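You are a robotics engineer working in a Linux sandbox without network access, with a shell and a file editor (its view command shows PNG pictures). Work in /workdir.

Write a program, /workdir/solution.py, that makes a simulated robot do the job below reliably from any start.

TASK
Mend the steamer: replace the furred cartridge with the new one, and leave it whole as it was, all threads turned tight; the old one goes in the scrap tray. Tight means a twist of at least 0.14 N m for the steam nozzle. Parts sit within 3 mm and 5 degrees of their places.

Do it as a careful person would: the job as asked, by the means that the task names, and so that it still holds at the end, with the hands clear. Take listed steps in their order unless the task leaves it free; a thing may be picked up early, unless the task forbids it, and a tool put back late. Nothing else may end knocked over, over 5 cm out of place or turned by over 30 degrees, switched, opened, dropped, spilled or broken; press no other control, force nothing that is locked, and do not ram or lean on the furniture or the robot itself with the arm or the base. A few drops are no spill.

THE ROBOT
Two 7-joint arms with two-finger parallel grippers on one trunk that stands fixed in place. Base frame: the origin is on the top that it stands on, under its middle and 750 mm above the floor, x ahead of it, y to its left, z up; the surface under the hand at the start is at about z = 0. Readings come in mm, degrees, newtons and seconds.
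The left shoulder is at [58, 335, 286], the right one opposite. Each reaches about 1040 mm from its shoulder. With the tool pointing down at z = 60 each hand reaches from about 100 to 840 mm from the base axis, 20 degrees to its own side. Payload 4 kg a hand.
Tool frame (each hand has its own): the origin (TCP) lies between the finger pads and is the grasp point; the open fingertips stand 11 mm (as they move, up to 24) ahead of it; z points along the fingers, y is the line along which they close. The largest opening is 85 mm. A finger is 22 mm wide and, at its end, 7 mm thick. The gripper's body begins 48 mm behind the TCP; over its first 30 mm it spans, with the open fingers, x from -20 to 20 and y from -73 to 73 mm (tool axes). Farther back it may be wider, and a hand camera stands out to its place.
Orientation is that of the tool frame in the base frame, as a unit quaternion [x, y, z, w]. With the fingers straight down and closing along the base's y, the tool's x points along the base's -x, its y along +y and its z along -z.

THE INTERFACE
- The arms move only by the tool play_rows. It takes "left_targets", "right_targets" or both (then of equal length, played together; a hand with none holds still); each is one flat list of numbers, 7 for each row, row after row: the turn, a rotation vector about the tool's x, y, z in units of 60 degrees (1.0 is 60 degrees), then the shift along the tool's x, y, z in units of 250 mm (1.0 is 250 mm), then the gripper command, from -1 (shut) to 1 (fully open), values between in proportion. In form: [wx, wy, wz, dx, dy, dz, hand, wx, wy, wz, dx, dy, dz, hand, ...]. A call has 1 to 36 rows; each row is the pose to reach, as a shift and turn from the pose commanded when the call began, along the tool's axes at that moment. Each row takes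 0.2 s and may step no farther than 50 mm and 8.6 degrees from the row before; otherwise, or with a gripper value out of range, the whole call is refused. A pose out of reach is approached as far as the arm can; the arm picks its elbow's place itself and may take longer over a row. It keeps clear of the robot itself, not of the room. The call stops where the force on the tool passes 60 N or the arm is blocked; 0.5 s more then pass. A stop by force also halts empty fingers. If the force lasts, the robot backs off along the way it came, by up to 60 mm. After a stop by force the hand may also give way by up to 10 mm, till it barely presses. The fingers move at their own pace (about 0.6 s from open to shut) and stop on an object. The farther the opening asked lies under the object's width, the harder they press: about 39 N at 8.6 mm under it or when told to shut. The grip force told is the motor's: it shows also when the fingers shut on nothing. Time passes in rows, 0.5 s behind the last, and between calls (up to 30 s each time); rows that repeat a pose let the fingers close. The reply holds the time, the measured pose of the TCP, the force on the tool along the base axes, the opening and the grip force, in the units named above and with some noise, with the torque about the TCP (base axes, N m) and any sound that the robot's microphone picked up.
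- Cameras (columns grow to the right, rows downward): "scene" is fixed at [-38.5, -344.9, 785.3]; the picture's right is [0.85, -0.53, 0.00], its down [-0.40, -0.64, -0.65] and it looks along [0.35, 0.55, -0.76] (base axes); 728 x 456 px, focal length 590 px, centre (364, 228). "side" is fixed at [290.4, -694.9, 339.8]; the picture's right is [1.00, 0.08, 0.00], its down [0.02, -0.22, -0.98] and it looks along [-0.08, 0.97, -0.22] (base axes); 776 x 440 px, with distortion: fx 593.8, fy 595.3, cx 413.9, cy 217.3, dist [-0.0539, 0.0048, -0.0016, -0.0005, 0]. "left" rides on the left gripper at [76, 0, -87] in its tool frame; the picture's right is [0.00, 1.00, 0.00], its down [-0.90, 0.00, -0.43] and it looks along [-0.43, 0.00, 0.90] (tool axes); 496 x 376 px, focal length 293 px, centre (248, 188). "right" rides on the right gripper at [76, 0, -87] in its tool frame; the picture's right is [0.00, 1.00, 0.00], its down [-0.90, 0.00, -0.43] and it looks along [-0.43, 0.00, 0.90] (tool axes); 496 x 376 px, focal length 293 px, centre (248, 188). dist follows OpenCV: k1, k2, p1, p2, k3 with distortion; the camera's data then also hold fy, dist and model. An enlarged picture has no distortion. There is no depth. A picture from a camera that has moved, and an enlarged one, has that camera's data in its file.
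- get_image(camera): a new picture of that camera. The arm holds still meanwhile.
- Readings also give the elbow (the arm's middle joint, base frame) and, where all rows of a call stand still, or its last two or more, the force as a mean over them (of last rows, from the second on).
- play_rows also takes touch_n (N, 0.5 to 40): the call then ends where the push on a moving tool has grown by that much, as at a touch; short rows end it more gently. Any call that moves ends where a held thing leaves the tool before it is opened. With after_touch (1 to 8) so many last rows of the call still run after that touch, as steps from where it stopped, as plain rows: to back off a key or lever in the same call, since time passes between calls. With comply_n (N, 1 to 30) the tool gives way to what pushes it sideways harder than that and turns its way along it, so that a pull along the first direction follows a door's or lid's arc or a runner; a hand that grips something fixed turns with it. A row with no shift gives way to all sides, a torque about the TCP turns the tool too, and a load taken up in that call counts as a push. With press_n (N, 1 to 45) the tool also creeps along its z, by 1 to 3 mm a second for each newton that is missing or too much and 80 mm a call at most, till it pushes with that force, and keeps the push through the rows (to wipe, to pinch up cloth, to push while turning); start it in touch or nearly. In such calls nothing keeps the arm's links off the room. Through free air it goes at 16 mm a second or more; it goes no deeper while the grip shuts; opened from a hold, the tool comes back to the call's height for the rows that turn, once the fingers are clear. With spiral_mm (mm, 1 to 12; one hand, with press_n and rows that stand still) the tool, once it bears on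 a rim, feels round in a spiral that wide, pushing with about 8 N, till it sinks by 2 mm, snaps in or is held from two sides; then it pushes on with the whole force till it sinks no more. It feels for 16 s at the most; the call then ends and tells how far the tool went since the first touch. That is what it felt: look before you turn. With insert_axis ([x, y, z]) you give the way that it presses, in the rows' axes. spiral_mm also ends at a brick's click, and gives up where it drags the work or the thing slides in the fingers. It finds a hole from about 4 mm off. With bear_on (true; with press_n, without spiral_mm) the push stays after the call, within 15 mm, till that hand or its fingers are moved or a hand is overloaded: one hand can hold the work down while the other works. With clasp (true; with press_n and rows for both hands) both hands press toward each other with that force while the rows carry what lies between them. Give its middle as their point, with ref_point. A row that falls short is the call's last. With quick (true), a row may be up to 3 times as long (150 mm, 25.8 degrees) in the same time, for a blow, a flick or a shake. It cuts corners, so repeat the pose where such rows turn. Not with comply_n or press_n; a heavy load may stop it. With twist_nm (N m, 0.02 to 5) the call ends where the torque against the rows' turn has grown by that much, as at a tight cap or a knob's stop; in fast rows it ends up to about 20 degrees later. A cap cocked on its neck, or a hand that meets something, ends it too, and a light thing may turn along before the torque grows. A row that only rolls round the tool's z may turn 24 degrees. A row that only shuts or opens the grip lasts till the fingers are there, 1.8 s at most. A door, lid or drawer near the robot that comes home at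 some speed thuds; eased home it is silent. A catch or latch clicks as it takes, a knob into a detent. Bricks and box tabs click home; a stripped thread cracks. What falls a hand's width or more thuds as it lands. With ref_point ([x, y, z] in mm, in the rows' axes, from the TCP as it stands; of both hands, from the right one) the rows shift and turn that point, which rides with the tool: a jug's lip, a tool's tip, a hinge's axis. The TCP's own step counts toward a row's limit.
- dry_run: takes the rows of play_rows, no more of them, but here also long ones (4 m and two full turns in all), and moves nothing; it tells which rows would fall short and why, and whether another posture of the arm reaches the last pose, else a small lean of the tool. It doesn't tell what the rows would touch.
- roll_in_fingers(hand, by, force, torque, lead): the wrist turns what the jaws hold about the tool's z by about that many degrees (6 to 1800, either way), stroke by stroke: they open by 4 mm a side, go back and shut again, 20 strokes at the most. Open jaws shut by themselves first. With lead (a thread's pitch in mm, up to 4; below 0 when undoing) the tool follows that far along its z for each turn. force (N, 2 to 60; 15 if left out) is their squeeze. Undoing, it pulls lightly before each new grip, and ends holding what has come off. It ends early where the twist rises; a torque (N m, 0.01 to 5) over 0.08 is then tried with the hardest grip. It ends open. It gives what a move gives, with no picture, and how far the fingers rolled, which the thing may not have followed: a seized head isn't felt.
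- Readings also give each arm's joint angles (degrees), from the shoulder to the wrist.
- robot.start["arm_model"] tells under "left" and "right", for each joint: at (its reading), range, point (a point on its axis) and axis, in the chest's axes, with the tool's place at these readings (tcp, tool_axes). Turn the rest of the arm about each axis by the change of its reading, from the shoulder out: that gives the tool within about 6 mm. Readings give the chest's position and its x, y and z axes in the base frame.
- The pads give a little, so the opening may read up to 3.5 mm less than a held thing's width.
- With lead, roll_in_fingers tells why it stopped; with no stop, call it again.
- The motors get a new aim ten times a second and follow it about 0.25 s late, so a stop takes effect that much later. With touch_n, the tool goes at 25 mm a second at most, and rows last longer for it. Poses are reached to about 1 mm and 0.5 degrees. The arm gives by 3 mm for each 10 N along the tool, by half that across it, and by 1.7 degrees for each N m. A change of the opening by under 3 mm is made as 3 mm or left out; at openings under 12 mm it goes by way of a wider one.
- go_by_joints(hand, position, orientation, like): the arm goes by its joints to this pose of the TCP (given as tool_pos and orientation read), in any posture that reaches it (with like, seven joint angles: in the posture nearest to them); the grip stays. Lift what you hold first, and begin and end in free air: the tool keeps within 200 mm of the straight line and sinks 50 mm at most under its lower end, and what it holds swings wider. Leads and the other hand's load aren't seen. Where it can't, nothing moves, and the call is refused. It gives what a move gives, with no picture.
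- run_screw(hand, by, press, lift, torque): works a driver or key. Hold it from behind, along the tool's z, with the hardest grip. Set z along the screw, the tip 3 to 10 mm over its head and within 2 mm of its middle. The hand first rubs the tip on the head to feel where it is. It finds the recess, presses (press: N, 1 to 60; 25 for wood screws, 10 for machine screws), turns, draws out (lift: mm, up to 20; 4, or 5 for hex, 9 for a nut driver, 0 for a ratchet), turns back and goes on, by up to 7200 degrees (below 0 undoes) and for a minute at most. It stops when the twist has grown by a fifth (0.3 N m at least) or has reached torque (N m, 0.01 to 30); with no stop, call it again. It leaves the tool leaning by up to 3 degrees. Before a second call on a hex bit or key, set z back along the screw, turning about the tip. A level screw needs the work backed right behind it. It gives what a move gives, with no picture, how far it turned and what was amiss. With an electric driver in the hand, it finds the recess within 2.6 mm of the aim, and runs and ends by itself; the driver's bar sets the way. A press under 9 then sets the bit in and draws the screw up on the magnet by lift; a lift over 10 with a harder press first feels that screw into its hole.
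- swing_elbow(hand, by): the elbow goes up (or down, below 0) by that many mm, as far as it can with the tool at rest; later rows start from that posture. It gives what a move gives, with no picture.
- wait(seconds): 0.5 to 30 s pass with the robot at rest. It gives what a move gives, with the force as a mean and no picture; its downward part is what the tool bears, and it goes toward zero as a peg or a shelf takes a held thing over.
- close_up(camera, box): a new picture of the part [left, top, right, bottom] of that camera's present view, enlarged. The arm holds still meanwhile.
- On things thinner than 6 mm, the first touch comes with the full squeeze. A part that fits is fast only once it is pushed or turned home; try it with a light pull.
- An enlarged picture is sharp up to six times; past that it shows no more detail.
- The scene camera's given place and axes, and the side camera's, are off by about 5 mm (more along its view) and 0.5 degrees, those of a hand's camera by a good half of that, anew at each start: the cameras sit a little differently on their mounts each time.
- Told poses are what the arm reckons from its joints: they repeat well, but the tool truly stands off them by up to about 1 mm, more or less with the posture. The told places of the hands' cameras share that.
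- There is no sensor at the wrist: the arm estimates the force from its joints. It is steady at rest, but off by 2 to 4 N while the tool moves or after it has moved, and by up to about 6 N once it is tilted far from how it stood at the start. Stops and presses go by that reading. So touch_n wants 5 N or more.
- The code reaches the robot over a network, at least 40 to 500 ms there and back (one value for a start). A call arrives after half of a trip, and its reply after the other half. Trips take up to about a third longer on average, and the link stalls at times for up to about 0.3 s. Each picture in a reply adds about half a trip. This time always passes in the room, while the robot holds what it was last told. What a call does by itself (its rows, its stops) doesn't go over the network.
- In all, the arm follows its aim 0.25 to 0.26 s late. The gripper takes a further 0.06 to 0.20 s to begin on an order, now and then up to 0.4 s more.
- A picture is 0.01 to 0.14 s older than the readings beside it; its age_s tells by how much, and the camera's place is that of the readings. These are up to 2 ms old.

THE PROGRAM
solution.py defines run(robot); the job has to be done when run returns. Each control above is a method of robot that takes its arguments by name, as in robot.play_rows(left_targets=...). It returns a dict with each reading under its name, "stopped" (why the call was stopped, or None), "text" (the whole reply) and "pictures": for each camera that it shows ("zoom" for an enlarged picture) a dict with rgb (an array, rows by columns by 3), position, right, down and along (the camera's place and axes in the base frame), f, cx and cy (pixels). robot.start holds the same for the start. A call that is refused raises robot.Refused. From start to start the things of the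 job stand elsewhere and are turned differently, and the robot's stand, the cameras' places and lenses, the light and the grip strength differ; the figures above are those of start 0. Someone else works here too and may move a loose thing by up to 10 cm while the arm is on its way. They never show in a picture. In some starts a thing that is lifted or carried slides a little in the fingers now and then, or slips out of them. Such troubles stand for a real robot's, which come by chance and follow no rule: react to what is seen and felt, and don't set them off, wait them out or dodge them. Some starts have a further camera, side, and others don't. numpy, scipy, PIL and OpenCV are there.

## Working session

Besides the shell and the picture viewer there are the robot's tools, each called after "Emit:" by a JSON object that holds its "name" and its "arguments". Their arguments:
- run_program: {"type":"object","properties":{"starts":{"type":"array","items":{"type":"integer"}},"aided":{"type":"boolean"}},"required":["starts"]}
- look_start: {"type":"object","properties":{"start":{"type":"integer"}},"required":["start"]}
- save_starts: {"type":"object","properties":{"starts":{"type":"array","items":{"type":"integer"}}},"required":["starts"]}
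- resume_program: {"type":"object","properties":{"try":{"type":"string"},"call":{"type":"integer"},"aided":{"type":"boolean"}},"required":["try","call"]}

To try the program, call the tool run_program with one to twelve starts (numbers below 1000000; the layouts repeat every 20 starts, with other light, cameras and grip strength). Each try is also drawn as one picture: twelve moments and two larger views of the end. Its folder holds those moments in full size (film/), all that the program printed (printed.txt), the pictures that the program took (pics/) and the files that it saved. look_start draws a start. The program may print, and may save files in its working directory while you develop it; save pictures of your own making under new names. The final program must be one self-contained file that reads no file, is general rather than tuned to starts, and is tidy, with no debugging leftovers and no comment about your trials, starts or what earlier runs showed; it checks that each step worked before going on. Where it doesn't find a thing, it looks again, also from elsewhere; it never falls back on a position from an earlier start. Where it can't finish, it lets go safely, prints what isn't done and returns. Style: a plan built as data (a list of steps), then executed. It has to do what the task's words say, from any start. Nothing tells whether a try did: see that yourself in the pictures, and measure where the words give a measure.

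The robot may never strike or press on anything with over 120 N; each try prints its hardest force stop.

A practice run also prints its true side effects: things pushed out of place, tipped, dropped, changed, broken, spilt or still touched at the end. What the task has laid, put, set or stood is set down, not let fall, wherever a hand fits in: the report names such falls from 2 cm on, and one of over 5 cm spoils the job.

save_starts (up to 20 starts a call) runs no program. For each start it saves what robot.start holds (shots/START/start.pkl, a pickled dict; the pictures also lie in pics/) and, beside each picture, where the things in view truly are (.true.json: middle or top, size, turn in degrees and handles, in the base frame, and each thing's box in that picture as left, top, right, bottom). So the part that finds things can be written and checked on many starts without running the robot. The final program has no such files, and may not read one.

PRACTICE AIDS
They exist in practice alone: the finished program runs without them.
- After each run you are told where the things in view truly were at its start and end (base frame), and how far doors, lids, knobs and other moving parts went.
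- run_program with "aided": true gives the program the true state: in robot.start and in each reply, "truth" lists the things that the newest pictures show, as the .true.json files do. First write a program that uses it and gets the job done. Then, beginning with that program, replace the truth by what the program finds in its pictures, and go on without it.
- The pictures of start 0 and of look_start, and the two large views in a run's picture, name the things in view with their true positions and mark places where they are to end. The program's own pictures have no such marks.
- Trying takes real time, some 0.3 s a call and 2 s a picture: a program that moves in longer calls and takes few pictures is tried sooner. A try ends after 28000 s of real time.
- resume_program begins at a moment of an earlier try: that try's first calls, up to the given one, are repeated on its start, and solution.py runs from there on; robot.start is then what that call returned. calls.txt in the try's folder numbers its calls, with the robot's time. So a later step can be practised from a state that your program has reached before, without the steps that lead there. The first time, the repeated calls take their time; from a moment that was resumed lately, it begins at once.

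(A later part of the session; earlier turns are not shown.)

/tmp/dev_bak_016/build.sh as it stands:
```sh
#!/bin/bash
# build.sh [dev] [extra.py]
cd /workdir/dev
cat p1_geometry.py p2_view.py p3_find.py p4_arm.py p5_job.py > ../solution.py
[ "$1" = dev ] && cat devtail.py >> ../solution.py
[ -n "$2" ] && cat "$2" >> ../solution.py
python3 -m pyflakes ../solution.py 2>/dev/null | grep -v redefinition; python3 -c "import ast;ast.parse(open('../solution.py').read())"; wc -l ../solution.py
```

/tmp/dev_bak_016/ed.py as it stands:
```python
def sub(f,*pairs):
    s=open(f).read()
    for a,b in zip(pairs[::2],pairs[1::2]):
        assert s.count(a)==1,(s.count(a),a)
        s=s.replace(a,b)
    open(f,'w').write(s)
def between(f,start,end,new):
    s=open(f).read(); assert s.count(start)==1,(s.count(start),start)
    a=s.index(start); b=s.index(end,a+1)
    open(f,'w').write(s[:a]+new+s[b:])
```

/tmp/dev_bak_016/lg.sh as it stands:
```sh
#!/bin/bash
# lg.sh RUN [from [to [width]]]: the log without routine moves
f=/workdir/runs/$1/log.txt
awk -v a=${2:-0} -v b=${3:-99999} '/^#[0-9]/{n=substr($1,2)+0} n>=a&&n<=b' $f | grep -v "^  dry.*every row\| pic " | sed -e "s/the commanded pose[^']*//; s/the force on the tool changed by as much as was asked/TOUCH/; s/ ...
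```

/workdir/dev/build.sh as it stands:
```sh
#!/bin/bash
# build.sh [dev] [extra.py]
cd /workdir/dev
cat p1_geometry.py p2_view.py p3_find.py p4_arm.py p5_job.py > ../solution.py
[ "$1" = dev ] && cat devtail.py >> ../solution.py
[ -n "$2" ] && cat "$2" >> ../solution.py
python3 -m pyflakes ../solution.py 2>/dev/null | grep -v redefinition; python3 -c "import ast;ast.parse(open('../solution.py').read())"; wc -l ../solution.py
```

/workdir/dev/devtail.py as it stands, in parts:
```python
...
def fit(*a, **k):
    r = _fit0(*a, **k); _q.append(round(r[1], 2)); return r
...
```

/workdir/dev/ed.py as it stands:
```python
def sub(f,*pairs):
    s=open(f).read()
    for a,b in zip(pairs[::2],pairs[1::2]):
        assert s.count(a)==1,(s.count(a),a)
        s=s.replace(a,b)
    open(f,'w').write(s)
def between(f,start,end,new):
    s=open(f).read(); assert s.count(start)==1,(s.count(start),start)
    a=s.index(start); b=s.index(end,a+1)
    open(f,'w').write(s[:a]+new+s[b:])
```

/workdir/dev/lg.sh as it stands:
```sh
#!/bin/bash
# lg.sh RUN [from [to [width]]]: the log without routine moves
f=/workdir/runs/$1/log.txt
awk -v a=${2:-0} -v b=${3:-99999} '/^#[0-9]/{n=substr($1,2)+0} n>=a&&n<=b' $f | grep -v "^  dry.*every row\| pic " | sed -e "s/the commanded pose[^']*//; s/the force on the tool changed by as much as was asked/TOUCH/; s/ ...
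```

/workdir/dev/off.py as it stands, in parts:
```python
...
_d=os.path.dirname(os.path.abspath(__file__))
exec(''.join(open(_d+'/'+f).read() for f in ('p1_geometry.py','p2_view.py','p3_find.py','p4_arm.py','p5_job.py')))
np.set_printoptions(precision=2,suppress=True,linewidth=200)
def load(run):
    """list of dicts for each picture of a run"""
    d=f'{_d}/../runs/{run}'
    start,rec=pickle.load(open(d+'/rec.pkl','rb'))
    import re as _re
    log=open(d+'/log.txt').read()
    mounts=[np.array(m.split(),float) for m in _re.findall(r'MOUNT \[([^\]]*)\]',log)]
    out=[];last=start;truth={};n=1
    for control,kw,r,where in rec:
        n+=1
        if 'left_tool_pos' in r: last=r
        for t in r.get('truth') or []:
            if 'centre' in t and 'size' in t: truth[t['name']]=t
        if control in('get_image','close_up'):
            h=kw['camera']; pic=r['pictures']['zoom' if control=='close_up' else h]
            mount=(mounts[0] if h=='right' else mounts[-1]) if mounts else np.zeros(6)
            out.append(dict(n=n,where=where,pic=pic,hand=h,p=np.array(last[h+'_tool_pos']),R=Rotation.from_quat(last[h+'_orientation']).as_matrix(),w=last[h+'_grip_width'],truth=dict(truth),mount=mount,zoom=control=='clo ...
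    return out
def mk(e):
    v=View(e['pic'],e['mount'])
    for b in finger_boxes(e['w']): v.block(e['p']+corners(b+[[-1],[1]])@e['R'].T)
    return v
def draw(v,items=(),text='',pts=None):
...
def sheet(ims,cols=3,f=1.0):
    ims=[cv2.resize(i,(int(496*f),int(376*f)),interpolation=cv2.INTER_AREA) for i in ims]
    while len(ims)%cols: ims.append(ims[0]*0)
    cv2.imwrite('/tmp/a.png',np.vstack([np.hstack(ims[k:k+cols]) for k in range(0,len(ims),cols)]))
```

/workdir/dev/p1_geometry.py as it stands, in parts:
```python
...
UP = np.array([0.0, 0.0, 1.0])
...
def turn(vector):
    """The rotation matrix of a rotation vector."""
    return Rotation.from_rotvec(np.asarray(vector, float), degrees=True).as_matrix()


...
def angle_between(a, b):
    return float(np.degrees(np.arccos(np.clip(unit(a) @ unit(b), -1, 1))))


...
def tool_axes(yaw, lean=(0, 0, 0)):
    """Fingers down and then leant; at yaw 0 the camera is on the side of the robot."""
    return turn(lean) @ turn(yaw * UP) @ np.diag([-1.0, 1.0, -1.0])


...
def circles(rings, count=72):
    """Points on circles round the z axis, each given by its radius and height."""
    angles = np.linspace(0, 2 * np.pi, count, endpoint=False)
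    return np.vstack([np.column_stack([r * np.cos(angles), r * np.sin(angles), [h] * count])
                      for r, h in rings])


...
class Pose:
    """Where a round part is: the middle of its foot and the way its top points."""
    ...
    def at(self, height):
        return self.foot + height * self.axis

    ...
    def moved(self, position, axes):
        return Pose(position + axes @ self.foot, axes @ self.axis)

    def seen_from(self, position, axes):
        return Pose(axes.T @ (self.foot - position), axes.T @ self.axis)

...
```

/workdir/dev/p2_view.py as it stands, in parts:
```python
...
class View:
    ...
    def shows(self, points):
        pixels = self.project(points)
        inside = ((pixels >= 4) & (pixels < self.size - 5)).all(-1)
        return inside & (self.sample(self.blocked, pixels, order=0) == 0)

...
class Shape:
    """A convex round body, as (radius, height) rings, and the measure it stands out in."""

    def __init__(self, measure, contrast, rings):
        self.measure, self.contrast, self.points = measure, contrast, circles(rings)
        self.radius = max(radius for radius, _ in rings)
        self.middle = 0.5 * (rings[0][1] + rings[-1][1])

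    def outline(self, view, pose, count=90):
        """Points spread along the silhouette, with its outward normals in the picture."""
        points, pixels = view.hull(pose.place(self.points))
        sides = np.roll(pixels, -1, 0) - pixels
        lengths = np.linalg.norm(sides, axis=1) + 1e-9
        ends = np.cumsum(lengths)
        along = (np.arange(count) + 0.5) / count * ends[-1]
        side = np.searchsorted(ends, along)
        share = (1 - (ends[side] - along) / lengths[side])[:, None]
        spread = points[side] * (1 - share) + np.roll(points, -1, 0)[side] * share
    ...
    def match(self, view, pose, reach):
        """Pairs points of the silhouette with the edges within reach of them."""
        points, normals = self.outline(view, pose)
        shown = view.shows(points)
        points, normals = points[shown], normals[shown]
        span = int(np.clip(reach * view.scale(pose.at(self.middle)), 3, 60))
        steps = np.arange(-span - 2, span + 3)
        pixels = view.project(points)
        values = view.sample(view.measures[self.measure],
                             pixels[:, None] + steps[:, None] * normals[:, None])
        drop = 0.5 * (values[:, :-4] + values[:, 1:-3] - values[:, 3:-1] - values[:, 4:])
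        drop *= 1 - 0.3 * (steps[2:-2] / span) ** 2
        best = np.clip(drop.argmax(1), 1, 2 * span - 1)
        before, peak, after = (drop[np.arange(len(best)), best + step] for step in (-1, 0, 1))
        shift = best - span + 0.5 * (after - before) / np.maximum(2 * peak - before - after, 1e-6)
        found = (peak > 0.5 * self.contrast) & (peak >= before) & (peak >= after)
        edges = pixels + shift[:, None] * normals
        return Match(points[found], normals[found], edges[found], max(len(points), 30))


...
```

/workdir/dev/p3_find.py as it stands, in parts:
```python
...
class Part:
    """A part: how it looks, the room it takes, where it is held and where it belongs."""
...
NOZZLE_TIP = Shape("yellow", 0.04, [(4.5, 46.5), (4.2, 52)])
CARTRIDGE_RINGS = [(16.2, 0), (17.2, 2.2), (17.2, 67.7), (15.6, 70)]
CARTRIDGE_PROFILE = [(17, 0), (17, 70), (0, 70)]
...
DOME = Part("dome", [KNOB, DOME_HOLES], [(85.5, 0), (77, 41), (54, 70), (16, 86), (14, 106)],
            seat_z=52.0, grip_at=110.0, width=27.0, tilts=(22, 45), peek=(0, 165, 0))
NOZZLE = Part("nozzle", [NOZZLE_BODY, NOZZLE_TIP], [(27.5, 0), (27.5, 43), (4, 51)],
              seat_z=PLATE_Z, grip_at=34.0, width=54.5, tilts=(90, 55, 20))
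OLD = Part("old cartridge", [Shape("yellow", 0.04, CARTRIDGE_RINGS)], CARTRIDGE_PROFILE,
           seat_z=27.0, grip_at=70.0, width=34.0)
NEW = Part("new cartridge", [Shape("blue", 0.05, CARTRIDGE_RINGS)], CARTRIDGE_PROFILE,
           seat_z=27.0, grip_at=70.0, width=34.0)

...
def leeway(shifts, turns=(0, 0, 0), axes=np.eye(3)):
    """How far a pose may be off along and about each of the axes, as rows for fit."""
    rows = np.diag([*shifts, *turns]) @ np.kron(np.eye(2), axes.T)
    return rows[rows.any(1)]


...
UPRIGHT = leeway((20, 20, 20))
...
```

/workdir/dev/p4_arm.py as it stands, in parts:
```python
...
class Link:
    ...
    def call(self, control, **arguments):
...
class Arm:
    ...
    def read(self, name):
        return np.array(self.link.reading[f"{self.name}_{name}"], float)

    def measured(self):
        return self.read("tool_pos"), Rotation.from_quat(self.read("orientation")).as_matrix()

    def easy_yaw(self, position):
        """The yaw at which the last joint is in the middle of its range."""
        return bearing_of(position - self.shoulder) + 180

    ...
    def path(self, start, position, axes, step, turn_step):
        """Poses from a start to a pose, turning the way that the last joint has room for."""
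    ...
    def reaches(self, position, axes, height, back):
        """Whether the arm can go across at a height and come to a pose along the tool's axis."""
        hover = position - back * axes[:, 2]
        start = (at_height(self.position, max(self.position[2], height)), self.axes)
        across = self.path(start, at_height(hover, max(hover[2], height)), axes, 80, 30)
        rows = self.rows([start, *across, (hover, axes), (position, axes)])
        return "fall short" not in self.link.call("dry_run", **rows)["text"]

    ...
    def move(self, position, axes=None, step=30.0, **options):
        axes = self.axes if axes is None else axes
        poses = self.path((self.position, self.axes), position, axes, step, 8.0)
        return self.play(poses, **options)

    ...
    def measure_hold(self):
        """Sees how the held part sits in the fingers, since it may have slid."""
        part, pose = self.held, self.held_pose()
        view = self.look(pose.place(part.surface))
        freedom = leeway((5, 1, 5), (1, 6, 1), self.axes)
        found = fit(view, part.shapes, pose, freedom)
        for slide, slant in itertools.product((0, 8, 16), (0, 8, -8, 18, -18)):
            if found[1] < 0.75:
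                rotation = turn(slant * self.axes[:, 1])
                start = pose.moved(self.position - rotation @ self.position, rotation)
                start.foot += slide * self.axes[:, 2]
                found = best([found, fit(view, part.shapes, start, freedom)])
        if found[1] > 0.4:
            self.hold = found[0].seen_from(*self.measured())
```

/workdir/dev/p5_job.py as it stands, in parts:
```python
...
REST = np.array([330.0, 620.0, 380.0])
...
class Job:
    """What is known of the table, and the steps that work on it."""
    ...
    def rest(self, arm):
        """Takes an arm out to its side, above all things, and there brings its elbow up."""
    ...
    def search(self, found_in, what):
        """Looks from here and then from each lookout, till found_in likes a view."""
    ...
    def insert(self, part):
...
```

```bash
cd /workdir; cat > dev/tw.py <<'E'
"""tw.py RUNNO: angle turned and torque near the seat"""
import pickle,glob,sys,numpy as np
from scipy.spatial.transform import Rotation
for d in sorted(glob.glob(f'/workdir/runs/{sys.argv[1]}_start*'),key=lambda s:int(s.split('start')[-1])):
    st,rec=pickle.load(open(d+'/rec.pkl','rb')); last=st; tot=0; out=[]; un=0
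    for c,kw,r,w in rec:
        if 'left_tool_pos' not in r: continue
        if c=='play_rows' and 'wind' in w:
            h='left' if 'left_targets' in kw else 'right'
            A=Rotation.from_quat(last[h+'_orientation']); B=Rotation.from_quat(r[h+'_orientation'])
            a=(A.inv()*B).as_rotvec(degrees=True)[2]
            if 'unscrew' in w: un-=a
            else:
                tot+=a
                if tot>820 or 'tighten' in w or r['stopped']: out.append(f"{tot:.1f}{'' if 'tighten' in w else '!' if r['stopped'] else '.'}:{r[h+'_wrist_torque'][2]:.2f}")
        last=r
    print(d.split('/')[-1],h[0],*out)
E
python dev/tw.py 017; grep -h "press>\|PROUD" runs/016_start14/log.txt | sed 's/  */ /g' | cut -c1-170
```

```text
017_start1 l 840.2.:0.18 876.2.:0.13 880.2.:0.18 893.9!:-0.21 894.4:0.28 896.1:0.24 897.7:0.22 899.2:0.26 900.4:0.43 901.2:0.81
017_start2 r 840.0.:0.11 875.8.:0.19 879.5.:0.21 894.6!:-0.01 895.4:0.42 897.0:0.37 898.1:0.39 899.8:0.32 900.3:0.91
017_start3 l 424.2!:-0.09 425.5:-0.10 426.8:-0.07 428.5:-0.03 429.8:0.01 431.5:0.02 839.8.:0.03 875.8.:0.10 879.6.:0.00 883.9!:-0.09 884.8:0.09 886.2:0.07 887.6:0.10 889.2:0.17 890.6:0.23 901.3!:-0.11 901.4:0.47 902.3:0.95
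017_start4 r 840.9.:0.02 876.4.:0.16 880.3.:0.19 901.6!:-0.09 901.9:0.59 903.2:0.48 905.0:0.66
017_start5 r 25.7!:0.27 27.0:0.34 28.6:0.28 30.0:0.24 31.5:0.39 33.2:0.19 177.4:0.43 179.2:0.26 180.4:0.19 182.2:0.26 183.4:0.22 522.8!:0.15 524.2:0.36 525.7:0.22 527.3:0.38 528.7:0.37 530.2:0.33 531.9:0.14 840.7.:0.37 841.9:0.36 843.2:0.33 845.1:0.27 846.3:0.34 847.7:0.25 883.5.:0.41 885.1:0.31 886.4:0.35 888.1:0.33 889.8:0.41 890.9:0.45 892.6:0.41 894.0:0.35 895.6:0.52
017_start6 l 840.3.:0.14 876.0.:0.19 879.7.:0.11 900.8!:0.04 900.8:0.60 901.4:1.32
017_start7 r
017_start8 l 840.2.:-0.10 842.5!:0.26 843.9:0.24 845.6:0.19 846.9:0.17 848.4:0.25 850.0:0.18 879.8.:0.23 890.8!:0.04 891.6:0.46 893.3:0.32 894.6:0.42 896.1:0.32 897.6:0.34 899.2:0.30 901.3!:0.11 901.6:0.61
017_start9 r
017_start10 l 839.9.:0.03 875.9.:-0.03 879.5.:-0.04 899.9!:0.00 900.1:0.70
017_start11 r 840.1.:0.02 876.0.:0.03 879.8.:0.08 901.3!:0.01 901.4:0.82
017_start12 l 841.5.:0.22 877.4.:0.11 881.1.:0.12 897.0!:-0.03 897.6:0.44 899.1:0.43 900.9:0.44 902.0:0.46 902.2:1.18
 PROUD 14.086033612732209 [0.0, 0.82, 0.82, 0.0] TRUE c=[236.0, -7.0, 85.0] tilt=7 yaw=161.0
#193 insert>press>travel r t=319.5 p=[235. -9.6 164.7] e=[ 0.31 0.11 -0.39] y=-118 l=[0.1 0.06] F=[1.1 0.5 0.9] Tz=0.03 w=55.8 q7=38 
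#194 insert>press>grip r t=320.8 p=[235. -9.6 164.7] e=[ 0.31 0.11 -0.39] y=-118 l=[0.1 0.06] F=[1. 0.6 0.9] Tz=0.03 w=0.0 q7=38 
#195 insert>press>feel r t=324.2 p=[234.8 -9.2 144.9] e=[ 0.11 0.51 12.81] y=-118 l=[0.1 0.06] F=[-0.5 -1.8 2.2] Tz=-0.07 w=0.0 q7=39 {'touch_n': 10.0} ["stopped in row 1
#196 insert>press>feel r t=326.0 p=[234.6 -9.1 144.9] e=[-0.14 0.38 6.99] y=-118 l=[0.1 0.06] F=[-0.3 -1.2 2.2] Tz=-0.06 w=0.0 q7=39 {'touch_n': 10.0} ["stopped in row 6 
#197 insert>press>bear r t=328.7 p=[233.6 -11.9 130.9] e=[ -1. -2.8 -14. ] y=-118 l=[-0.39 0.43] F=[-4.5 -8.3 23.3] Tz=-0.01 w=0.0 q7=41 {'press_n': 30} 
#199 insert>press>grip r t=331.7 p=[235.6 -7.9 157.5] e=[ 0.91 1.81 -7.59] y=-118 l=[ 0.16 -0.04] F=[-1.3 -1.1 0.6] Tz=-0.14 w=56.4 q7=37 
 PROUD 4.645972435636978 [1.0, 1.0, 0.0, 0.0] TRUE c=[235.0, -8.0, 71.0] tilt=4 yaw=162.0
#203 insert>press>travel r t=334.0 p=[235.6 -7.9 147.8] e=[ 0.95 1.67 -7.85] y=-118 l=[ 0.34 -0.33] F=[-0.7 -2.2 0.2] Tz=-0.09 w=56.4 q7=38 
#204 insert>press>grip r t=335.5 p=[235.4 -7.9 147.6] e=[ 0.75 1.67 -8.05] y=-118 l=[ 0.53 -0.22] F=[-0.7 -1.4 0.9] Tz=-0.1 w=0.0 q7=38 
#205 insert>press>feel r t=338.6 p=[235.5 -8.1 130.7] e=[0.85 1.47 8.05] y=-118 l=[ 0.43 -0.27] F=[-0.6 -1.5 2.4] Tz=0.01 w=0.0 q7=41 {'touch_n': 10.0} ["stopped in row 1
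#206 insert>press>feel r t=340.4 p=[235.5 -7.9 130.7] e=[0.72 1.45 6.85] y=-118 l=[ 0.53 -0.22] F=[-1.4 -1.2 1.5] Tz=0.01 w=0.0 q7=41 {'touch_n': 10.0} ["stopped in row 6
#207 insert>press>bear r t=343.0 p=[235. -9.4 120.9] e=[-0.5 -1.5 -9.8] y=-118 l=[-0.08 0.35] F=[ -8.5 -11. 44.3] Tz=0.06 w=0.0 q7=42 {'press_n': 45} 
#209 insert>press>grip r t=345.8 p=[234.9 -8.3 139.1] e=[ 0.25 1.27 -16.55] y=-118 l=[ 0.59 -0.31] F=[-0.1 1.2 -0.9] Tz=-0.14 w=56.1 q7=39 
 PROUD -1.944782056159383 [1.0, 1.0, 0.0, 0.0] TRUE c=[235.0, -9.0, 62.0] tilt=1 yaw=162.0
```

```bash
cd /workdir; dev/lg.sh 017_start8 128 175 210 | grep -v "^ dry" | head -64; dev/lg.sh 017_start8 128 175 210 | grep "^ dry" | cut -c1-140 | head -5
```

```text
#128 let_go>grip r t=230.5 p=[369.7 255.8 74.1] e=[-0.1 -0.1 -0.2] y=-118 l=[ 0.39 -0.43] F=[ 1.3 -0.9 0.7] Tz=0.04 w=56.0 q7=11 
#129 stand>release r t=232.2 p=[368.3 255.4 145.1] e=[-0.97 -0.02 0.8 ] y=-118 l=[ 0.39 -0.43] F=[ 1.4 -0.4 0.2] Tz=0.04 w=56.0 q7=9 
 SIGHT old cartridge True 2 0.92 0.92 [369.44 255.41 39.7 ] tilt=0.0 TRUE c=[369.0, 256.0, 39.0] tilt=0 yaw=-120.0
===== push the new cartridge home
#132 change_arms>rest r t=238.2 p=[367.8 254.1 318.9] e=[ -0.99 -1.31 -11.1 ] y=-118 l=[ 1.48 -1.11] F=[ 1.6 -1.3 1. ] Tz=-0.01 w=56.0 q7=1 ['right hand out of reach, approached as far as the arm can: row 7 (ro
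#133 change_arms>rest r t=246.5 p=[ 330.2 -619.8 380.7] e=[0.2 0.2 0.7] y=133 l=[ 0. -0.] F=[-0.9 0.5 0.2] Tz=0.11 w=56.0 q7=29 
#134 go_by_joints time_s: 251.0
left_tool_pos: [329.6, 619.6, 380.8]
left_orientation: [0.919, 0.393, 0.001, 0.0]
left_contact_force: [-0.3, -2.1, 0.0]
left_wrist_torque: [0.35, -0.22, 0.05]
left_grip_width: 85.2
left_grasp_force: 0.0
left_joint angles: [-30.5, 11.0, 21.4, 81.1, -4.1, 88.5, 5.4]
left_elbow: [128.2, 377.0, 697.9]
right_tool_pos: [329.2, -620.0, 380.1]
right_orientation: [0.918, -0.397, -0.002, -0.001]
right_contact_force: [1.1, -0.4, 0.1]
right_wrist_torque: [0.04, 0.06, 0.05]
right_grip_width: 56.0
right_grasp_force: 0.0
right_joint angles: [-45.1, 11.3, 2.8, 80.3, -0.6, 88.7, 1.1]
right_elbow:
!!!!! TROUBLE no hand can get at the new cartridge
===== draw back
#135 recover>rest r t=252.1 p=[ 330.8 -619.8 380.2] e=[0.8 0.2 0.2] y=134 l=[-0.15 -0.06] F=[ 1.2 -0.9 0.2] Tz=-0.04 w=56.0 q7=1 
===== push the new cartridge home
#138 find>search l t=260.0 p=[333.7 -20.4 414.6] e=[-1.3 -0.4 -0.4] y=-0 l=[ 0.28 22.26] F=[0.8 1. 0.5] Tz=0.11 w=85.2 q7=119 
 SIGHT new cartridge True 9 0.67 0.96 [298.56 209.48 36.83] tilt=50.8 TRUE c=[299.0, 211.0, 33.0] tilt=54 yaw=-59.0
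#142 change_arms>rest l t=269.1 p=[329.1 620.1 380.5] e=[-0.9 0.1 0.5] y=-133 l=[ 0.03 -0.36] F=[-0.3 -3.4 0.1] Tz=0.01 w=85.2 q7=5 
#145 line_up>travel r t=282.5 p=[234.8 196.7 150.5] e=[ 0.33 -0.24 -0.01] y=177 l=[ 10.73 -39.84] F=[ 0.2 -2.4 -1.8] Tz=0.19 w=56.0 q7=-121 
#146 travel>feel r t=285.8 p=[234.3 197. 89.4] e=[-0.17 0.06 0.75] y=177 l=[ 10.74 -39.88] F=[-1. -1.1 0.3] Tz=-0.15 w=56.0 q7=-137 {'touch_n': 10.0} 
 SIGHT new cartridge True 1 0.89 0.89 [299.37 210.79 33.94] tilt=53.3 TRUE c=[299.0, 211.0, 33.0] tilt=54 yaw=-59.0
#148 pick_up>grasp r t=286.9 p=[237.9 197.5 89.3] e=[-0.02 -0.05 0.58] y=179 l=[ 10.81 -37.49] F=[-1.7 -1.5 -0.2] Tz=-0.05 w=56.0 q7=-132 
#149 grasp>feel r t=290.4 p=[280.5 210.2 34.7] e=[0.33 0.25 0.4 ] y=179 l=[ 10.77 -37.5 ] F=[ 0.6 -1.2 0.4] Tz=-0.02 w=56.0 q7=-128 {'touch_n': 10.0} 
 SIGHT new cartridge True 1 0.9 0.9 [299.23 210.54 33.96] tilt=50.9 TRUE c=[299.0, 211.0, 33.0] tilt=54 yaw=-59.0
#151 shut_on>grip r t=292.2 p=[280.2 209.6 34.7] e=[-0.05 -0.41 0.3 ] y=179 l=[ 10.93 -37.38] F=[ 0.8 -1.3 0.4] Tz=0.0 w=33.5 q7=-128 
#152 over_steamer>pick_up r t=294.4 p=[275. 208.4 49.4] e=[-0.13 -0.11 -0.09] y=179 l=[ 10.93 -37.38] F=[ 2.3 -1.1 -1.7] Tz=0.18 w=33.5 q7=-127 
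#153 over_steamer>pick_up r t=295.8 p=[270.2 207. 64.4] e=[ 6.63 1.88 -19. ] y=179 l=[ 11.05 -37.38] F=[ 0.9 -1.8 0.2] Tz=-0.04 w=0.0 q7=-126 ['row4: the held thing left the tool; ']
!!!!! TROUBLE the new cartridge has slipped out of the fingers
===== draw back
#154 recover>grip r t=297.0 p=[270.1 206.7 64.4] e=[-0.1 -0.3 0. ] y=179 l=[ 10.93 -37.38] F=[ 1.4 -1.7 -0.5] Tz=-0.06 w=56.0 q7=-126 
#155 recover r t=298.7 p=[239.7 197.9 103.6] e=[-0.34 -0.18 0.33] y=179 l=[ 10.93 -37.38] F=[ 0.5 -3. -1. ] Tz=0.03 w=56.0 q7=-123 
#156 recover>rest l t=299.5 p=[329. 620.3 380.4] e=[-1. 0.3 0.4] y=-134 l=[ 0.03 -0.36] F=[-0.3 -3.1 0. ] Tz=-0.01 w=85.2 q7=5 
===== push the new cartridge home
#157 search>rise r t=301.0 p=[240.5 198.2 150.8] e=[0.63 0.21 0.02] y=179 l=[ 11.05 -37.27] F=[ 0.4 -2.7 -1.3] Tz=0.15 w=56.0 q7=-115 
 SIGHT new cartridge True 1 0.93 0.93 [294.47 214.32 32.77] tilt=53.7 TRUE c=[295.0, 215.0, 32.0] tilt=58 yaw=-83.0
#161 line_up>travel r t=303.0 p=[233.7 217.7 150.3] e=[-0.12 -0.02 -0.48] y=177 l=[ -2.2 -36.44] F=[ 0.8 -1.7 -0.5] Tz=0.09 w=56.0 q7=-101 
#162 travel>feel r t=306.3 p=[233.6 218.1 89.9] e=[-0.22 0.38 0.02] y=177 l=[ -1.97 -36.56] F=[ 2.7 -1.5 -1.5] Tz=0.02 w=56.0 q7=-107 {'touch_n': 10.0} 
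 SIGHT new cartridge True 1 0.86 0.86 [295.12 214.96 31.89] tilt=56.3 TRUE c=[295.0, 215.0, 32.0] tilt=58 yaw=-83.0
#164 pick_up>grasp r t=307.4 p=[237.1 217.7 91.4] e=[-0.03 -0.32 -0.32] y=178 l=[ -2.1 -33.81] F=[ 1.3 -0.8 -1.9] Tz=-0.08 w=56.0 q7=-103 
#165 grasp>feel r t=310.9 p=[276.6 216. 33.7] e=[0.61 0.18 0.17] y=178 l=[ -2.11 -33.92] F=[ 1.2 -1.7 0.4] Tz=0.17 w=56.0 q7=-98 {'touch_n': 10.0} 
 SIGHT new cartridge True 1 0.86 0.86 [294.56 214.85 33.13] tilt=54.2 TRUE c=[295.0, 215.0, 32.0] tilt=58 yaw=-83.0
#167 shut_on>grip r t=312.2 p=[276.3 215.7 33.5] e=[ 0.19 -0.15 -0.07] y=177 l=[ -1.79 -33.68] F=[ 2. -1.9 0.6] Tz=0.08 w=33.5 q7=-98 
#168 over_steamer>pick_up r t=314.4 p=[271.9 216.1 48.8] e=[ 0.43 -0.02 -0.08] y=177 l=[ -1.79 -33.68] F=[ 0.9 -0.6 -2.2] Tz=0.17 w=33.5 q7=-97 
#169 over_steamer>pick_up r t=316.9 p=[261. 216.6 83.3] e=[-0.08 -0.12 -0.01] y=177 l=[ -1.79 -33.68] F=[ 0.4 -2.6 -2.6] Tz=0.0 w=33.5 q7=-96 
#170 pick_up>rise r t=318.7 p=[260.8 217.3 158.4] e=[-0.27 0.6 -0.23] y=178 l=[ -1.95 -33.68] F=[ 1.5 -1.2 -2.2] Tz=0.06 w=33.5 q7=-90 
 HOLD new cartridge 1 1.0 [-19.98 -0.06 11.73] [ 1. 0. -0.04] -> [-19.22 0.58 10.57] [ 1. -0.01 -0. ] [279.73 216.15 158.41] tilt=56.2 TRUE c=[280.0, 217.0, 157.0] tilt=58 yaw=-83.0
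#174 hand_over>travel r t=324.4 p=[380.7 109.8 215.3] e=[ 0.7 -0.2 0.3] y=-90 l=[45.23 0.03] F=[ 1.2 -0.6 0.9] Tz=0.13 w=33.5 q7=118 
#175 pick_up>hand_over l t=328.4 p=[381.8 202.2 293.5] e=[ 0.72 -0.03 -0.23] y=-90 l=[-44.64 -0.18] F=[-2.4 -0.9 1.3] Tz=0.35 w=56.4 q7=-52 
```

```bash
cd /workdir/dev; cat > t30.py <<'E'
from off import *
E=[e for e in load('017_start7') if 'measure_hold' in e['where'] and 'insert' in e['where']]
ims=[]
for e in E[:3]:
    v=mk(e); t=e['truth']['new cartridge']; 
    p0=Pose(np.array(t['centre'])-35*UP)
    fr=leeway((5,1,5),(1,6,1),e['R'])
    p,q=fit(v,NEW.shapes,p0,fr)
    print(t['centre'],p.at(35),p.tilt,q,e['mount'])
    ims.append(draw(v,[(NEW.shapes,p)],f'{q:.2f}'))
for e in E[:3]:
    v=mk(e); b=v.measures['blue']; ims.append(cv2.cvtColor(np.clip((b+0.15)/0.3*255,0,255).astype(np.uint8),cv2.COLOR_GRAY2BGR))
sheet(ims)
E
python t30.py
```

```text
[271.0, -86.0, 158.0] [277.5  -84.8  159.29] 0.9734065014400021 0.8985507246376812 [-0.23 -1.86 -0.57  0.17  0.06 -0.16]
[271.0, -86.0, 158.0] [277.48 -84.74 159.34] 1.016438672988784 0.9130434782608695 [-0.23 -1.86 -0.57  0.17  0.06 -0.16]
[252.0, 108.0, 169.0] [258.34 111.41 169.92] 8.086558165470274 0.8695652173913043 [-0.23 -1.86 -0.57  0.17  0.06 -0.16]
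```

```bash
cd /workdir/dev; sed -i "s/mount=(mounts\[0\] if h=='right' else mounts\[-1\])/mount=(mounts[0] if (h=='right')==(run<'017') else mounts[-1])/" off.py; python t30.py
```

```text
[271.0, -86.0, 158.0] [268.11 -90.48 152.39] 5.310856299327187 0.7910447761194029 [-4.08  1.51  1.39 -0.26  0.    0.17]
[271.0, -86.0, 158.0] [268.17 -90.37 152.54] 5.198746942744364 0.803030303030303 [-4.08  1.51  1.39 -0.26  0.    0.17]
[252.0, 108.0, 169.0] [250.68 102.91 164.58] 2.153056404293455 0.84375 [-4.08  1.51  1.39 -0.26  0.    0.17]
```

View /tmp/a.png

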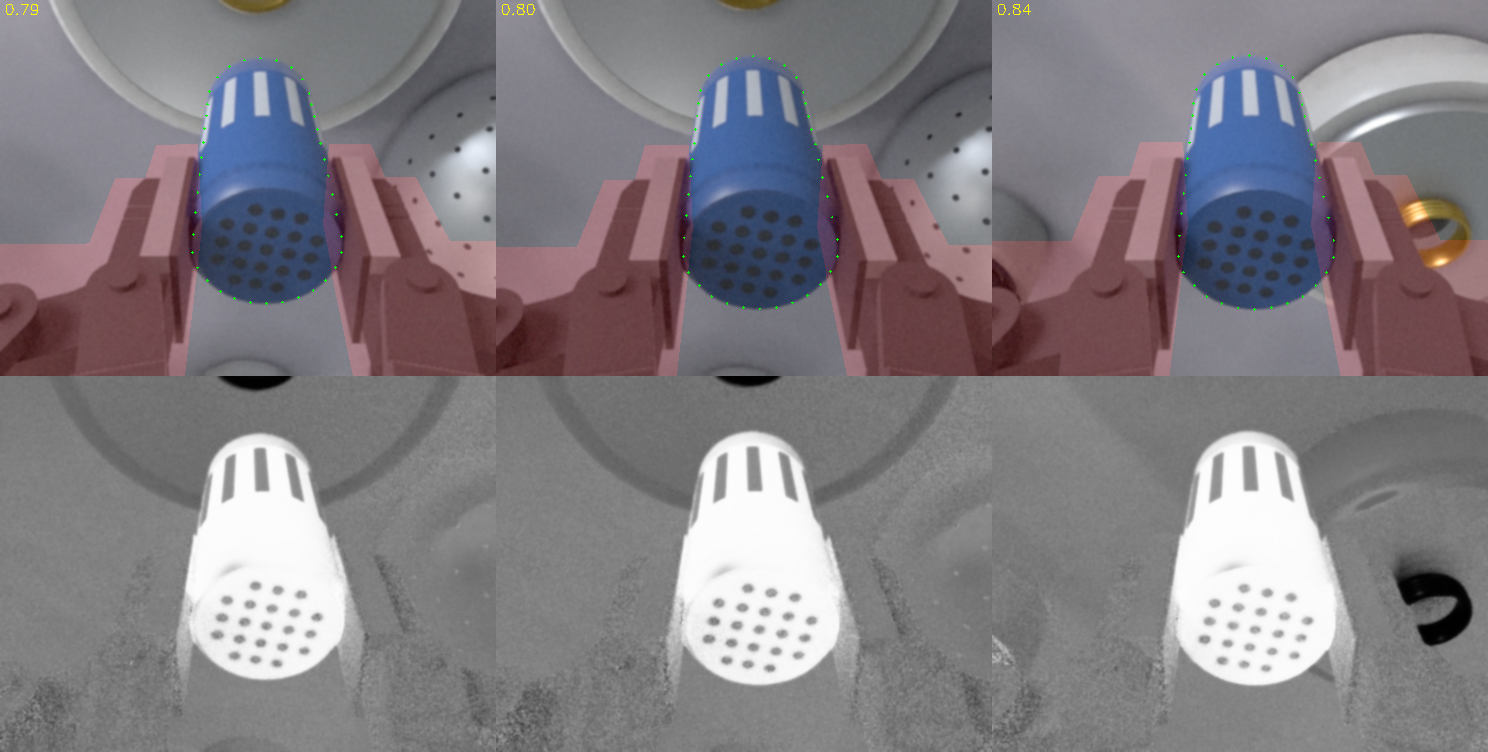

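```bash
cd /workdir/dev; cat > /tmp/e3.py <<'E'
import sys; sys.path.insert(0,'/workdir/dev')
from ed import *
sub('p2_view.py','''    """A convex round body, as (radius, height) rings, and the measure it stands out in."""

    def __init__(self, measure, contrast, rings):
        self.measure, self.contrast, self.points = measure, contrast, circles(rings)
''','''    """A convex round body, as (radius, height) rings, and the measure it stands out in.

    Between the two heights called striped its silhouette cannot be trusted.
    """

    def __init__(self, measure, contrast, rings, striped=(0, 0)):
        self.measure, self.contrast, self.points = measure, contrast, circles(rings)
        self.striped = striped
''','''        shown = view.shows(points)
        points, normals = points[shown], normals[shown]
''','''        heights = (points - pose.foot) @ pose.axis
        shown = view.shows(points) & ((heights <= self.striped[0]) | (heights >= self.striped[1]))
        points, normals = points[shown], normals[shown]
''')
sub('p3_find.py','''NEW = Part("new cartridge", [Shape("blue", 0.05, CARTRIDGE_RINGS)], CARTRIDGE_PROFILE,
           seat_z''','''NEW = Part("new cartridge", [Shape("blue", 0.05, CARTRIDGE_RINGS, striped=(5, 32))],
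           CARTRIDGE_PROFILE, seat_z''')
E
python /tmp/e3.py
cat > t31.py <<'E'
from off import *
import re,multiprocessing as mp
PN={'dome':(DOME,'steam dome'),'nozzle':(NOZZLE,'steam nozzle'),'old cartridge':(OLD,'furred cartridge'),'new cartridge':(NEW,'new cartridge')}
def one(run):
    E=[e for e in load(run) if 'measure_hold' in e['where']]
    H=[l for l in open(f'../runs/{run}/log.txt') if 'HOLD' in l]
    out=[];prev=None
    for e,l in zip(E,H):
        name=re.search(r'HOLD (\D+) \d',l).group(1); part,tn=PN[name]
        a=[np.array(x.split(),float) for x in re.findall(r'\[([^\]]*)\]',l)[:4]]
        if prev is not None and np.allclose(a[0],prev[0],atol=0.02): a[0],a[1]=prev[1],prev[2]
        prev=(a[2],a[0],a[1])
        v=mk(e); t=e['truth'][tn]; pose=Pose(a[0],a[1]).moved(e['p'],e['R']); res=[]
        for fr in (leeway((5,1,5),(1,6,1),e['R']),leeway((0,1,5),(0,0,0),e['R']),leeway((0.1,1,5),(0.2,0.2,0.2),e['R'])):
            p,q=fit(v,part.shapes,pose,fr)
            res.append([*(e['R'].T@(p.at(part.length/2)-t['centre'])),min(p.tilt,180-p.tilt)-min(t['tilt'],180-t['tilt']),q])
        res.append([*(e['R'].T@(pose.at(part.length/2)-t['centre'])),min(pose.tilt,180-pose.tilt)-min(t['tilt'],180-t['tilt']),0])
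        out.append((run,e['n'],name,np.array(res),angle_between(a[1],-UP)>45))
    return out
R=sum(mp.Pool(6).map(one,[os.path.basename(d) for d in sorted(glob.glob('../runs/017_*'))]),[])
for name in PN:
  for across in (False,True):
    A=np.array([r[3] for r in R if r[2]==name and r[4]==across])
    if not len(A): continue
    print(name,across,len(A))
    for k in range(4): print('   ',k,'mean',A[:,k].mean(0),'sd',A[:,k].std(0),'max',np.abs(A[:,k,:4]).max(0),'minq',A[:,k,4].min().round(2))
for r in R:
    if np.abs(r[3][3,:4]).max()>3: print(r[:3],r[3][0],r[3][3])
E
nproc; python t31.py
```

```text
2
dome False 34
    0 mean [-0.04  0.03  0.09  0.23  0.97] sd [0.71 0.55 0.74 0.16 0.01] max [1.43 1.73 1.73 0.5 ] minq 0.94
    1 mean [-0.33  0.02  0.36  0.19  0.89] sd [0.91 0.5  0.76 0.37 0.14] max [2.46 1.33 2.52 0.99] minq 0.44
    2 mean [-0.12  0.02  0.26  0.24  0.95] sd [0.8  0.51 0.72 0.32 0.07] max [2.02 1.39 2.29 0.91] minq 0.55
    3 mean [-0.33  0.18  0.    0.19  0.  ] sd [0.91 0.63 0.78 0.37 0.  ] max [2.46 1.58 2.74 0.99] minq 0.0
nozzle False 34
    0 mean [ 0.1  -0.11  0.45  0.32  0.97] sd [0.8  0.61 0.62 0.49 0.04] max [1.76 1.07 1.73 1.27] minq 0.84
    1 mean [-0.17 -0.15  0.73  0.15  0.94] sd [0.91 0.6  0.77 0.37 0.07] max [2.04 1.16 2.16 0.86] minq 0.7
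    2 mean [-0.12 -0.14  0.65  0.16  0.94] sd [0.84 0.6  0.7  0.39 0.07] max [1.95 1.12 1.91 0.92] minq 0.73
    3 mean [-0.17 -0.06  1.18  0.15  0.  ] sd [0.91 0.62 0.81 0.37 0.  ] max [2.04 1.51 2.4  0.86] minq 0.0
old cartridge False 24
    0 mean [-0.67  0.01  0.69  0.48  0.97] sd [1.42 0.78 1.28 1.09 0.07] max [5.99 1.8  5.57 5.07] minq 0.73
    1 mean [ 0.5   0.02 -0.4   0.14  0.95] sd [0.61 0.86 0.56 0.28 0.09] max [1.79 1.85 1.6  0.64] minq 0.65
    2 mean [ 0.43  0.01 -0.39  0.22  0.96] sd [0.6  0.85 0.56 0.36 0.09] max [1.69 1.85 1.59 0.87] minq 0.66
    3 mean [ 0.5  -0.13 -0.52  0.14  0.  ] sd [0.61 0.65 1.11 0.28 0.  ] max [1.79 1.74 3.9  0.64] minq 0.0
new cartridge False 55
    0 mean [-1.71  0.44  1.5   0.42  0.98] sd [0.8  0.51 0.83 1.34 0.02] max [2.98 1.21 3.35 4.7 ] minq 0.91
    1 mean [-0.88  0.41  0.49 -0.05  0.94] sd [1.05 0.5  0.88 0.8  0.09] max [4.32 1.38 3.   4.74] minq 0.45
    2 mean [-0.88  0.4   0.49 -0.05  0.94] sd [1.03 0.52 0.88 0.81 0.09] max [4.32 1.44 3.01 4.75] minq 0.46
    3 mean [-0.88  0.15 -0.07 -0.05  0.  ] sd [1.05 0.59 0.98 0.8  0.  ] max [4.32 1.29 5.73 4.74] minq 0.0
new cartridge True 12
    0 mean [-0.42  0.01  0.23 -1.43  0.94] sd [1.17 0.59 1.72 1.99 0.06] max [2.44 1.11 3.79 4.51] minq 0.83
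    1 mean [-0.35  0.05 -0.02 -1.43  0.95] sd [0.7  0.57 1.2  1.84 0.05] max [1.31 1.01 2.5  4.26] minq 0.86
    2 mean [-0.37  0.02 -0.07 -1.41  0.94] sd [0.69 0.59 1.02 1.82 0.06] max [1.41 0.98 1.61 4.14] minq 0.82
    3 mean [-0.35 -0.14  0.21 -1.43  0.  ] sd [0.7  0.45 1.16 1.84 0.  ] max [1.31 1.   1.71 4.26] minq 0.0
('017_start1', 161, 'new cartridge') [-1.96 -1.16 -0.43  4.7   0.92] [ 3.77 -1.18 -5.73 -2.36  0.  ]
('017_start10', 122, 'old cartridge') [-0.25 -0.26  0.05  0.1   0.98] [ 0.61 -0.33 -3.9   0.    0.  ]
('017_start12', 160, 'new cartridge') [-0.24 -0.77  0.63  0.88  0.98] [ 0.71  0.02 -0.29 -4.74  0.  ]
('017_start8', 171, 'new cartridge') [ 0.59  0.89 -1.29 -1.8   1.  ] [-0.2   0.47 -1.49 -4.02  0.  ]
('017_start8', 176, 'new cartridge') [-0.69  0.   -1.21 -2.3   0.95] [-0.99  0.37 -1.54 -4.26  0.  ]
('017_start8', 189, 'new cartridge') [-2.21  1.09  1.64  0.04  1.  ] [-4.32  0.25 -0.95 -1.74  0.  ]
```

```bash
cd /workdir/dev; cat > t32.py <<'E'
from off import *
import re,multiprocessing as mp
RINGS=[[(16.2, 0), (17.2, 2.2), (17.2, 67.7), (15.6, 70)],[(16.0, 0), (17.0, 2.2), (17.0, 67.7), (15.4, 70)],[(16.0, 0), (16.85, 1.5), (16.85, 68.5), (15.8, 70)],[(16.2, 0), (17.0, 1), (17.0, 69), (16, 70)],[(15.6, 0), (17.0, 2.2), (17.0, 67.7), (15.0, 70)]]
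def one(run):
    L=open(f'../runs/{run}/log.txt').read()
    ALL=load(run)
    E=[e for e in ALL if 'measure_hold' in e['where']]
    H=[l for l in L.split('\n') if 'HOLD' in l]
    out=[]
    for e,l in zip(E,H):
        name=re.search(r'HOLD (\D+) \d',l).group(1)
        if 'cartridge' not in name: continue
        new='new' in name
        a=[np.array(x.split(),float) for x in re.findall(r'\[([^\]]*)\]',l)[:4]]
        v=mk(e); t=e['truth']['new cartridge' if new else 'furred cartridge']; pose=Pose(a[2],a[3]).moved(e['p'],e['R']); res=[]
        pose=Pose(np.array(t['centre'])-35*pose.axis,pose.axis)
        for r in RINGS:
            p,q=fit(v,[Shape('blue',.05,r,(5,32)) if new else Shape('yellow',.04,r)],pose,leeway((5,1,5),(1,6,1),e['R']))
            res.append([*(e['R'].T@(p.at(35)-t['centre'])),min(p.tilt,180-p.tilt)-min(t['tilt'],180-t['tilt']),q])
        out.append((name+(' across' if angle_between(a[1],-UP)>45 else ' top'),np.array(res)))
    for e in ALL:
        if 'insert' in e['where'] and e['where'].endswith('sight') and ('line_up' in e['where'] or 'grasp' in e['where']):
            t=e['truth']['new cartridge']; v=mk(e); res=[]
            if t['tilt']: continue
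            for r in RINGS:
                p,q=fit(v,[Shape('blue',.05,r,(5,32))],Pose(np.array(t['centre'])-35*UP),UPRIGHT)
                res.append([*(e['R'].T@(p.at(35)-t['centre'])),0,q])
            out.append(('sight '+e['where'].split('>')[-2],np.array(res)))
    return out
R=sum(mp.Pool(2).map(one,[os.path.basename(d) for d in sorted(glob.glob('../runs/017_*'))]),[])
for name in sorted({r[0] for r in R}):
    A=np.array([r[1] for r in R if r[0]==name]); print(name,len(A))
    for k in range(len(RINGS)): print('   ',k,'med',np.median(A[:,k],0),'sd',A[:,k].std(0)[:4],'max',np.abs(A[:,k,:4]).max(0),'minq',A[:,k,4].min().round(2))
E
python t32.py
```

```text
new cartridge across 12
    0 med [-0.26 -0.   -0.13 -1.29  0.96] sd [1.1  0.59 1.55 2.24] max [2.01 1.11 3.1  4.83] minq 0.81
    1 med [-0.1  -0.02 -1.01 -2.14  0.97] sd [1.52 0.59 2.34 2.68] max [2.77 1.13 4.72 5.68] minq 0.75
    2 med [-0.02 -0.   -1.39 -3.18  0.94] sd [1.94 0.59 2.99 3.19] max [3.75 1.14 6.67 7.2 ] minq 0.81
    3 med [-0.28 -0.   -0.76 -3.19  0.95] sd [2.01 0.57 3.21 3.18] max [4.83 1.09 8.31 7.03] minq 0.84
    4 med [ 0.15  0.01 -1.12 -1.44  0.96] sd [1.47 0.58 2.3  2.35] max [3.08 1.11 4.6  5.27] minq 0.77
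new cartridge top 55
    0 med [-2.07  0.49  1.99  0.93  0.98] sd [0.93 0.51 0.99 1.78] max [3.86 1.23 4.09 4.61] minq 0.91
    1 med [-1.32  0.45  1.04  0.64  0.98] sd [0.98 0.5  1.02 1.54] max [3.24 1.2  2.92 4.84] minq 0.91
    2 med [-1.16  0.45  0.87  0.6   0.98] sd [1.13 0.5  1.21 1.32] max [2.74 1.19 2.69 5.47] minq 0.9
    3 med [-2.12  0.6   2.63  1.    0.96] sd [1.16 0.54 1.24 1.6 ] max [4.85 1.36 4.74 5.73] minq 0.86
    4 med [-2.18  0.52  1.7   1.72  0.96] sd [0.99 0.51 1.04 2.31] max [3.77 1.28 2.88 4.92] minq 0.89
old cartridge top 24
    0 med [-0.54  0.23  0.46  0.43  1.  ] sd [1.41 0.78 1.27 1.08] max [5.91 1.77 5.5  5.04] minq 0.71
    1 med [ 0.32  0.23 -0.67  0.55  1.  ] sd [1.46 0.77 1.35 1.04] max [5.38 1.8  4.84 4.82] minq 0.77
    2 med [ 1.    0.26 -1.19  1.57  1.  ] sd [1.57 0.78 1.47 0.94] max [5.38 1.87 5.03 4.08] minq 0.81
    3 med [ 0.45  0.19 -0.34  1.66  0.99] sd [1.66 0.8  1.58 0.96] max [6.67 1.82 6.51 4.74] minq 0.79
    4 med [ 0.13  0.23 -0.6   0.42  1.  ] sd [1.53 0.78 1.44 1.29] max [6.01 1.79 5.33 6.26] minq 0.75
sight grasp 19
    0 med [-0.82  0.36  0.08  0.    0.97] sd [0.38 0.64 0.3  0.  ] max [1.52 1.52 0.85 0.  ] minq 0.78
    1 med [-0.28  0.34 -0.63  0.    0.97] sd [0.4  0.63 0.33 0.  ] max [0.86 1.53 1.82 0.  ] minq 0.77
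    2 med [-0.51  0.33  0.01  0.    0.99] sd [0.58 0.64 0.51 0.  ] max [1.65 1.5  2.09 0.  ] minq 0.76
    3 med [-1.38  0.37  0.97  0.    0.96] sd [1.27 0.64 1.1  0.  ] max [6.64 1.44 5.67 0.  ] minq 0.55
    4 med [-0.15  0.34 -1.1   0.    0.96] sd [1.11 0.64 0.97 0.  ] max [4.85 1.55 3.01 0.  ] minq 0.66
sight line_up 25
    0 med [-1.19  0.46  0.97  0.    0.97] sd [0.83 0.79 0.89 0.  ] max [3.88 1.81 3.29 0.  ] minq 0.69
    1 med [-0.46  0.38 -0.48  0.    0.97] sd [0.74 0.78 2.19 0.  ] max [ 2.04  1.85 10.2   0.  ] minq 0.82
    2 med [-0.61  0.37  0.34  0.    0.99] sd [1.01 0.78 2.96 0.  ] max [ 2.39  1.86 12.38  0.  ] minq 0.7
    3 med [-1.45  0.41  2.44  0.    0.97] sd [1.04 0.79 3.2  0.  ] max [ 3.24  1.83 11.2   0.  ] minq 0.7
    4 med [-0.46  0.38 -0.48  0.    0.97] sd [0.74 0.78 2.2  0.  ] max [ 2.04  1.85 10.21  0.  ] minq 0.82
sight part_in 4
    0 med [-4.52  1.27  1.75  0.    0.93] sd [0.05 0.13 0.05 0.  ] max [4.59 1.56 1.86 0.  ] minq 0.93
    1 med [-2.47  0.84 -0.46  0.    0.93] sd [0.07 0.14 0.06 0.  ] max [2.55 1.13 0.47 0.  ] minq 0.93
    2 med [-3.82  1.12  1.28  0.    0.92] sd [0.04 0.14 0.02 0.  ] max [3.9  1.41 1.29 0.  ] minq 0.92
    3 med [-6.55  1.68  4.18  0.    0.92] sd [0.05 0.13 0.03 0.  ] max [6.63 1.96 4.25 0.  ] minq 0.9
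    4 med [ 0.07  0.35 -3.15  0.    0.93] sd [0.04 0.14 0.04 0.  ] max [0.11 0.65 3.18 0.  ] minq 0.93
```

```bash
cd /workdir/dev; cat > /tmp/e4.py <<'E'
import sys; sys.path.insert(0,'/workdir/dev')
from ed import *
sub('p3_find.py','CARTRIDGE_RINGS = [(16.2, 0), (17.2, 2.2), (17.2, 67.7), (15.6, 70)]','CARTRIDGE_RINGS = [(16.1, 0), (17.1, 2.2), (17.1, 67.7), (15.5, 70)]')
between('p4_arm.py','        freedom = leeway((5, 1, 5), (1, 6, 1), self.axes)','        if found[1] > 0.4:','''        found, quality = fit(view, part.shapes, pose, leeway((0.1, 1, 5), (0.2,) * 3, self.axes))
        for slide, slant in itertools.product((0, 8, 16), (0, 8, -8, 18, -18)):
            if quality < 0.85:
                rotation = turn(slant * self.axes[:, 1])
                start = pose.moved(self.position - rotation @ self.position, rotation)
                start.foot += slide * self.axes[:, 2]
                other = fit(view, part.shapes, start, leeway((5, 1, 5), (1, 6, 1), self.axes))
                if other[1] > quality + 0.1:
                    found, quality = other
''')
sub('p4_arm.py','''        if found[1] > 0.4:
            self.hold = found[0].seen_from(*self.measured())''','''        if quality > 0.4:
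            self.hold = found.seen_from(*self.measured())''')
E
python /tmp/e4.py; cat > x9.py <<'E'
def run(robot):
    job=Job(robot); L,R=job.idle,job.arm
    job.rest(L)
    R.opening=56
    R.move(np.array([280.,60,190]),tool_axes(R.easy_yaw(np.array([280.,60,190]))))
    for name,pos,like in (('up',REST,[-46,10,0,85,0,85,0]),('out',REST,[-96,36,-93,79,37,100,-37]),('far',np.array([200.,800,400]),[-73,28,0,80,0,72,0])):
        r=job.link.call("go_by_joints",hand='left',like=like,position=pos.tolist(),orientation=Rotation.from_matrix(tool_axes(L.easy_yaw(pos))).as_quat().tolist())
        print(name,r['left_joint angles'],r['left_elbow'])
        for y in (250,290,330,370):
            row=[]
            for x in (120,150,180,210):
                p=np.array([x,y,78.]); s=''
                for off in range(-120,121,60):
                    s+='+' if R.reaches(p,tool_axes(R.easy_yaw(p)+off),150,70) else '.'
                row.append(s)
            print(y,*row)
E
./build.sh dev x9.py
```

```text
1526 ../solution.py
```

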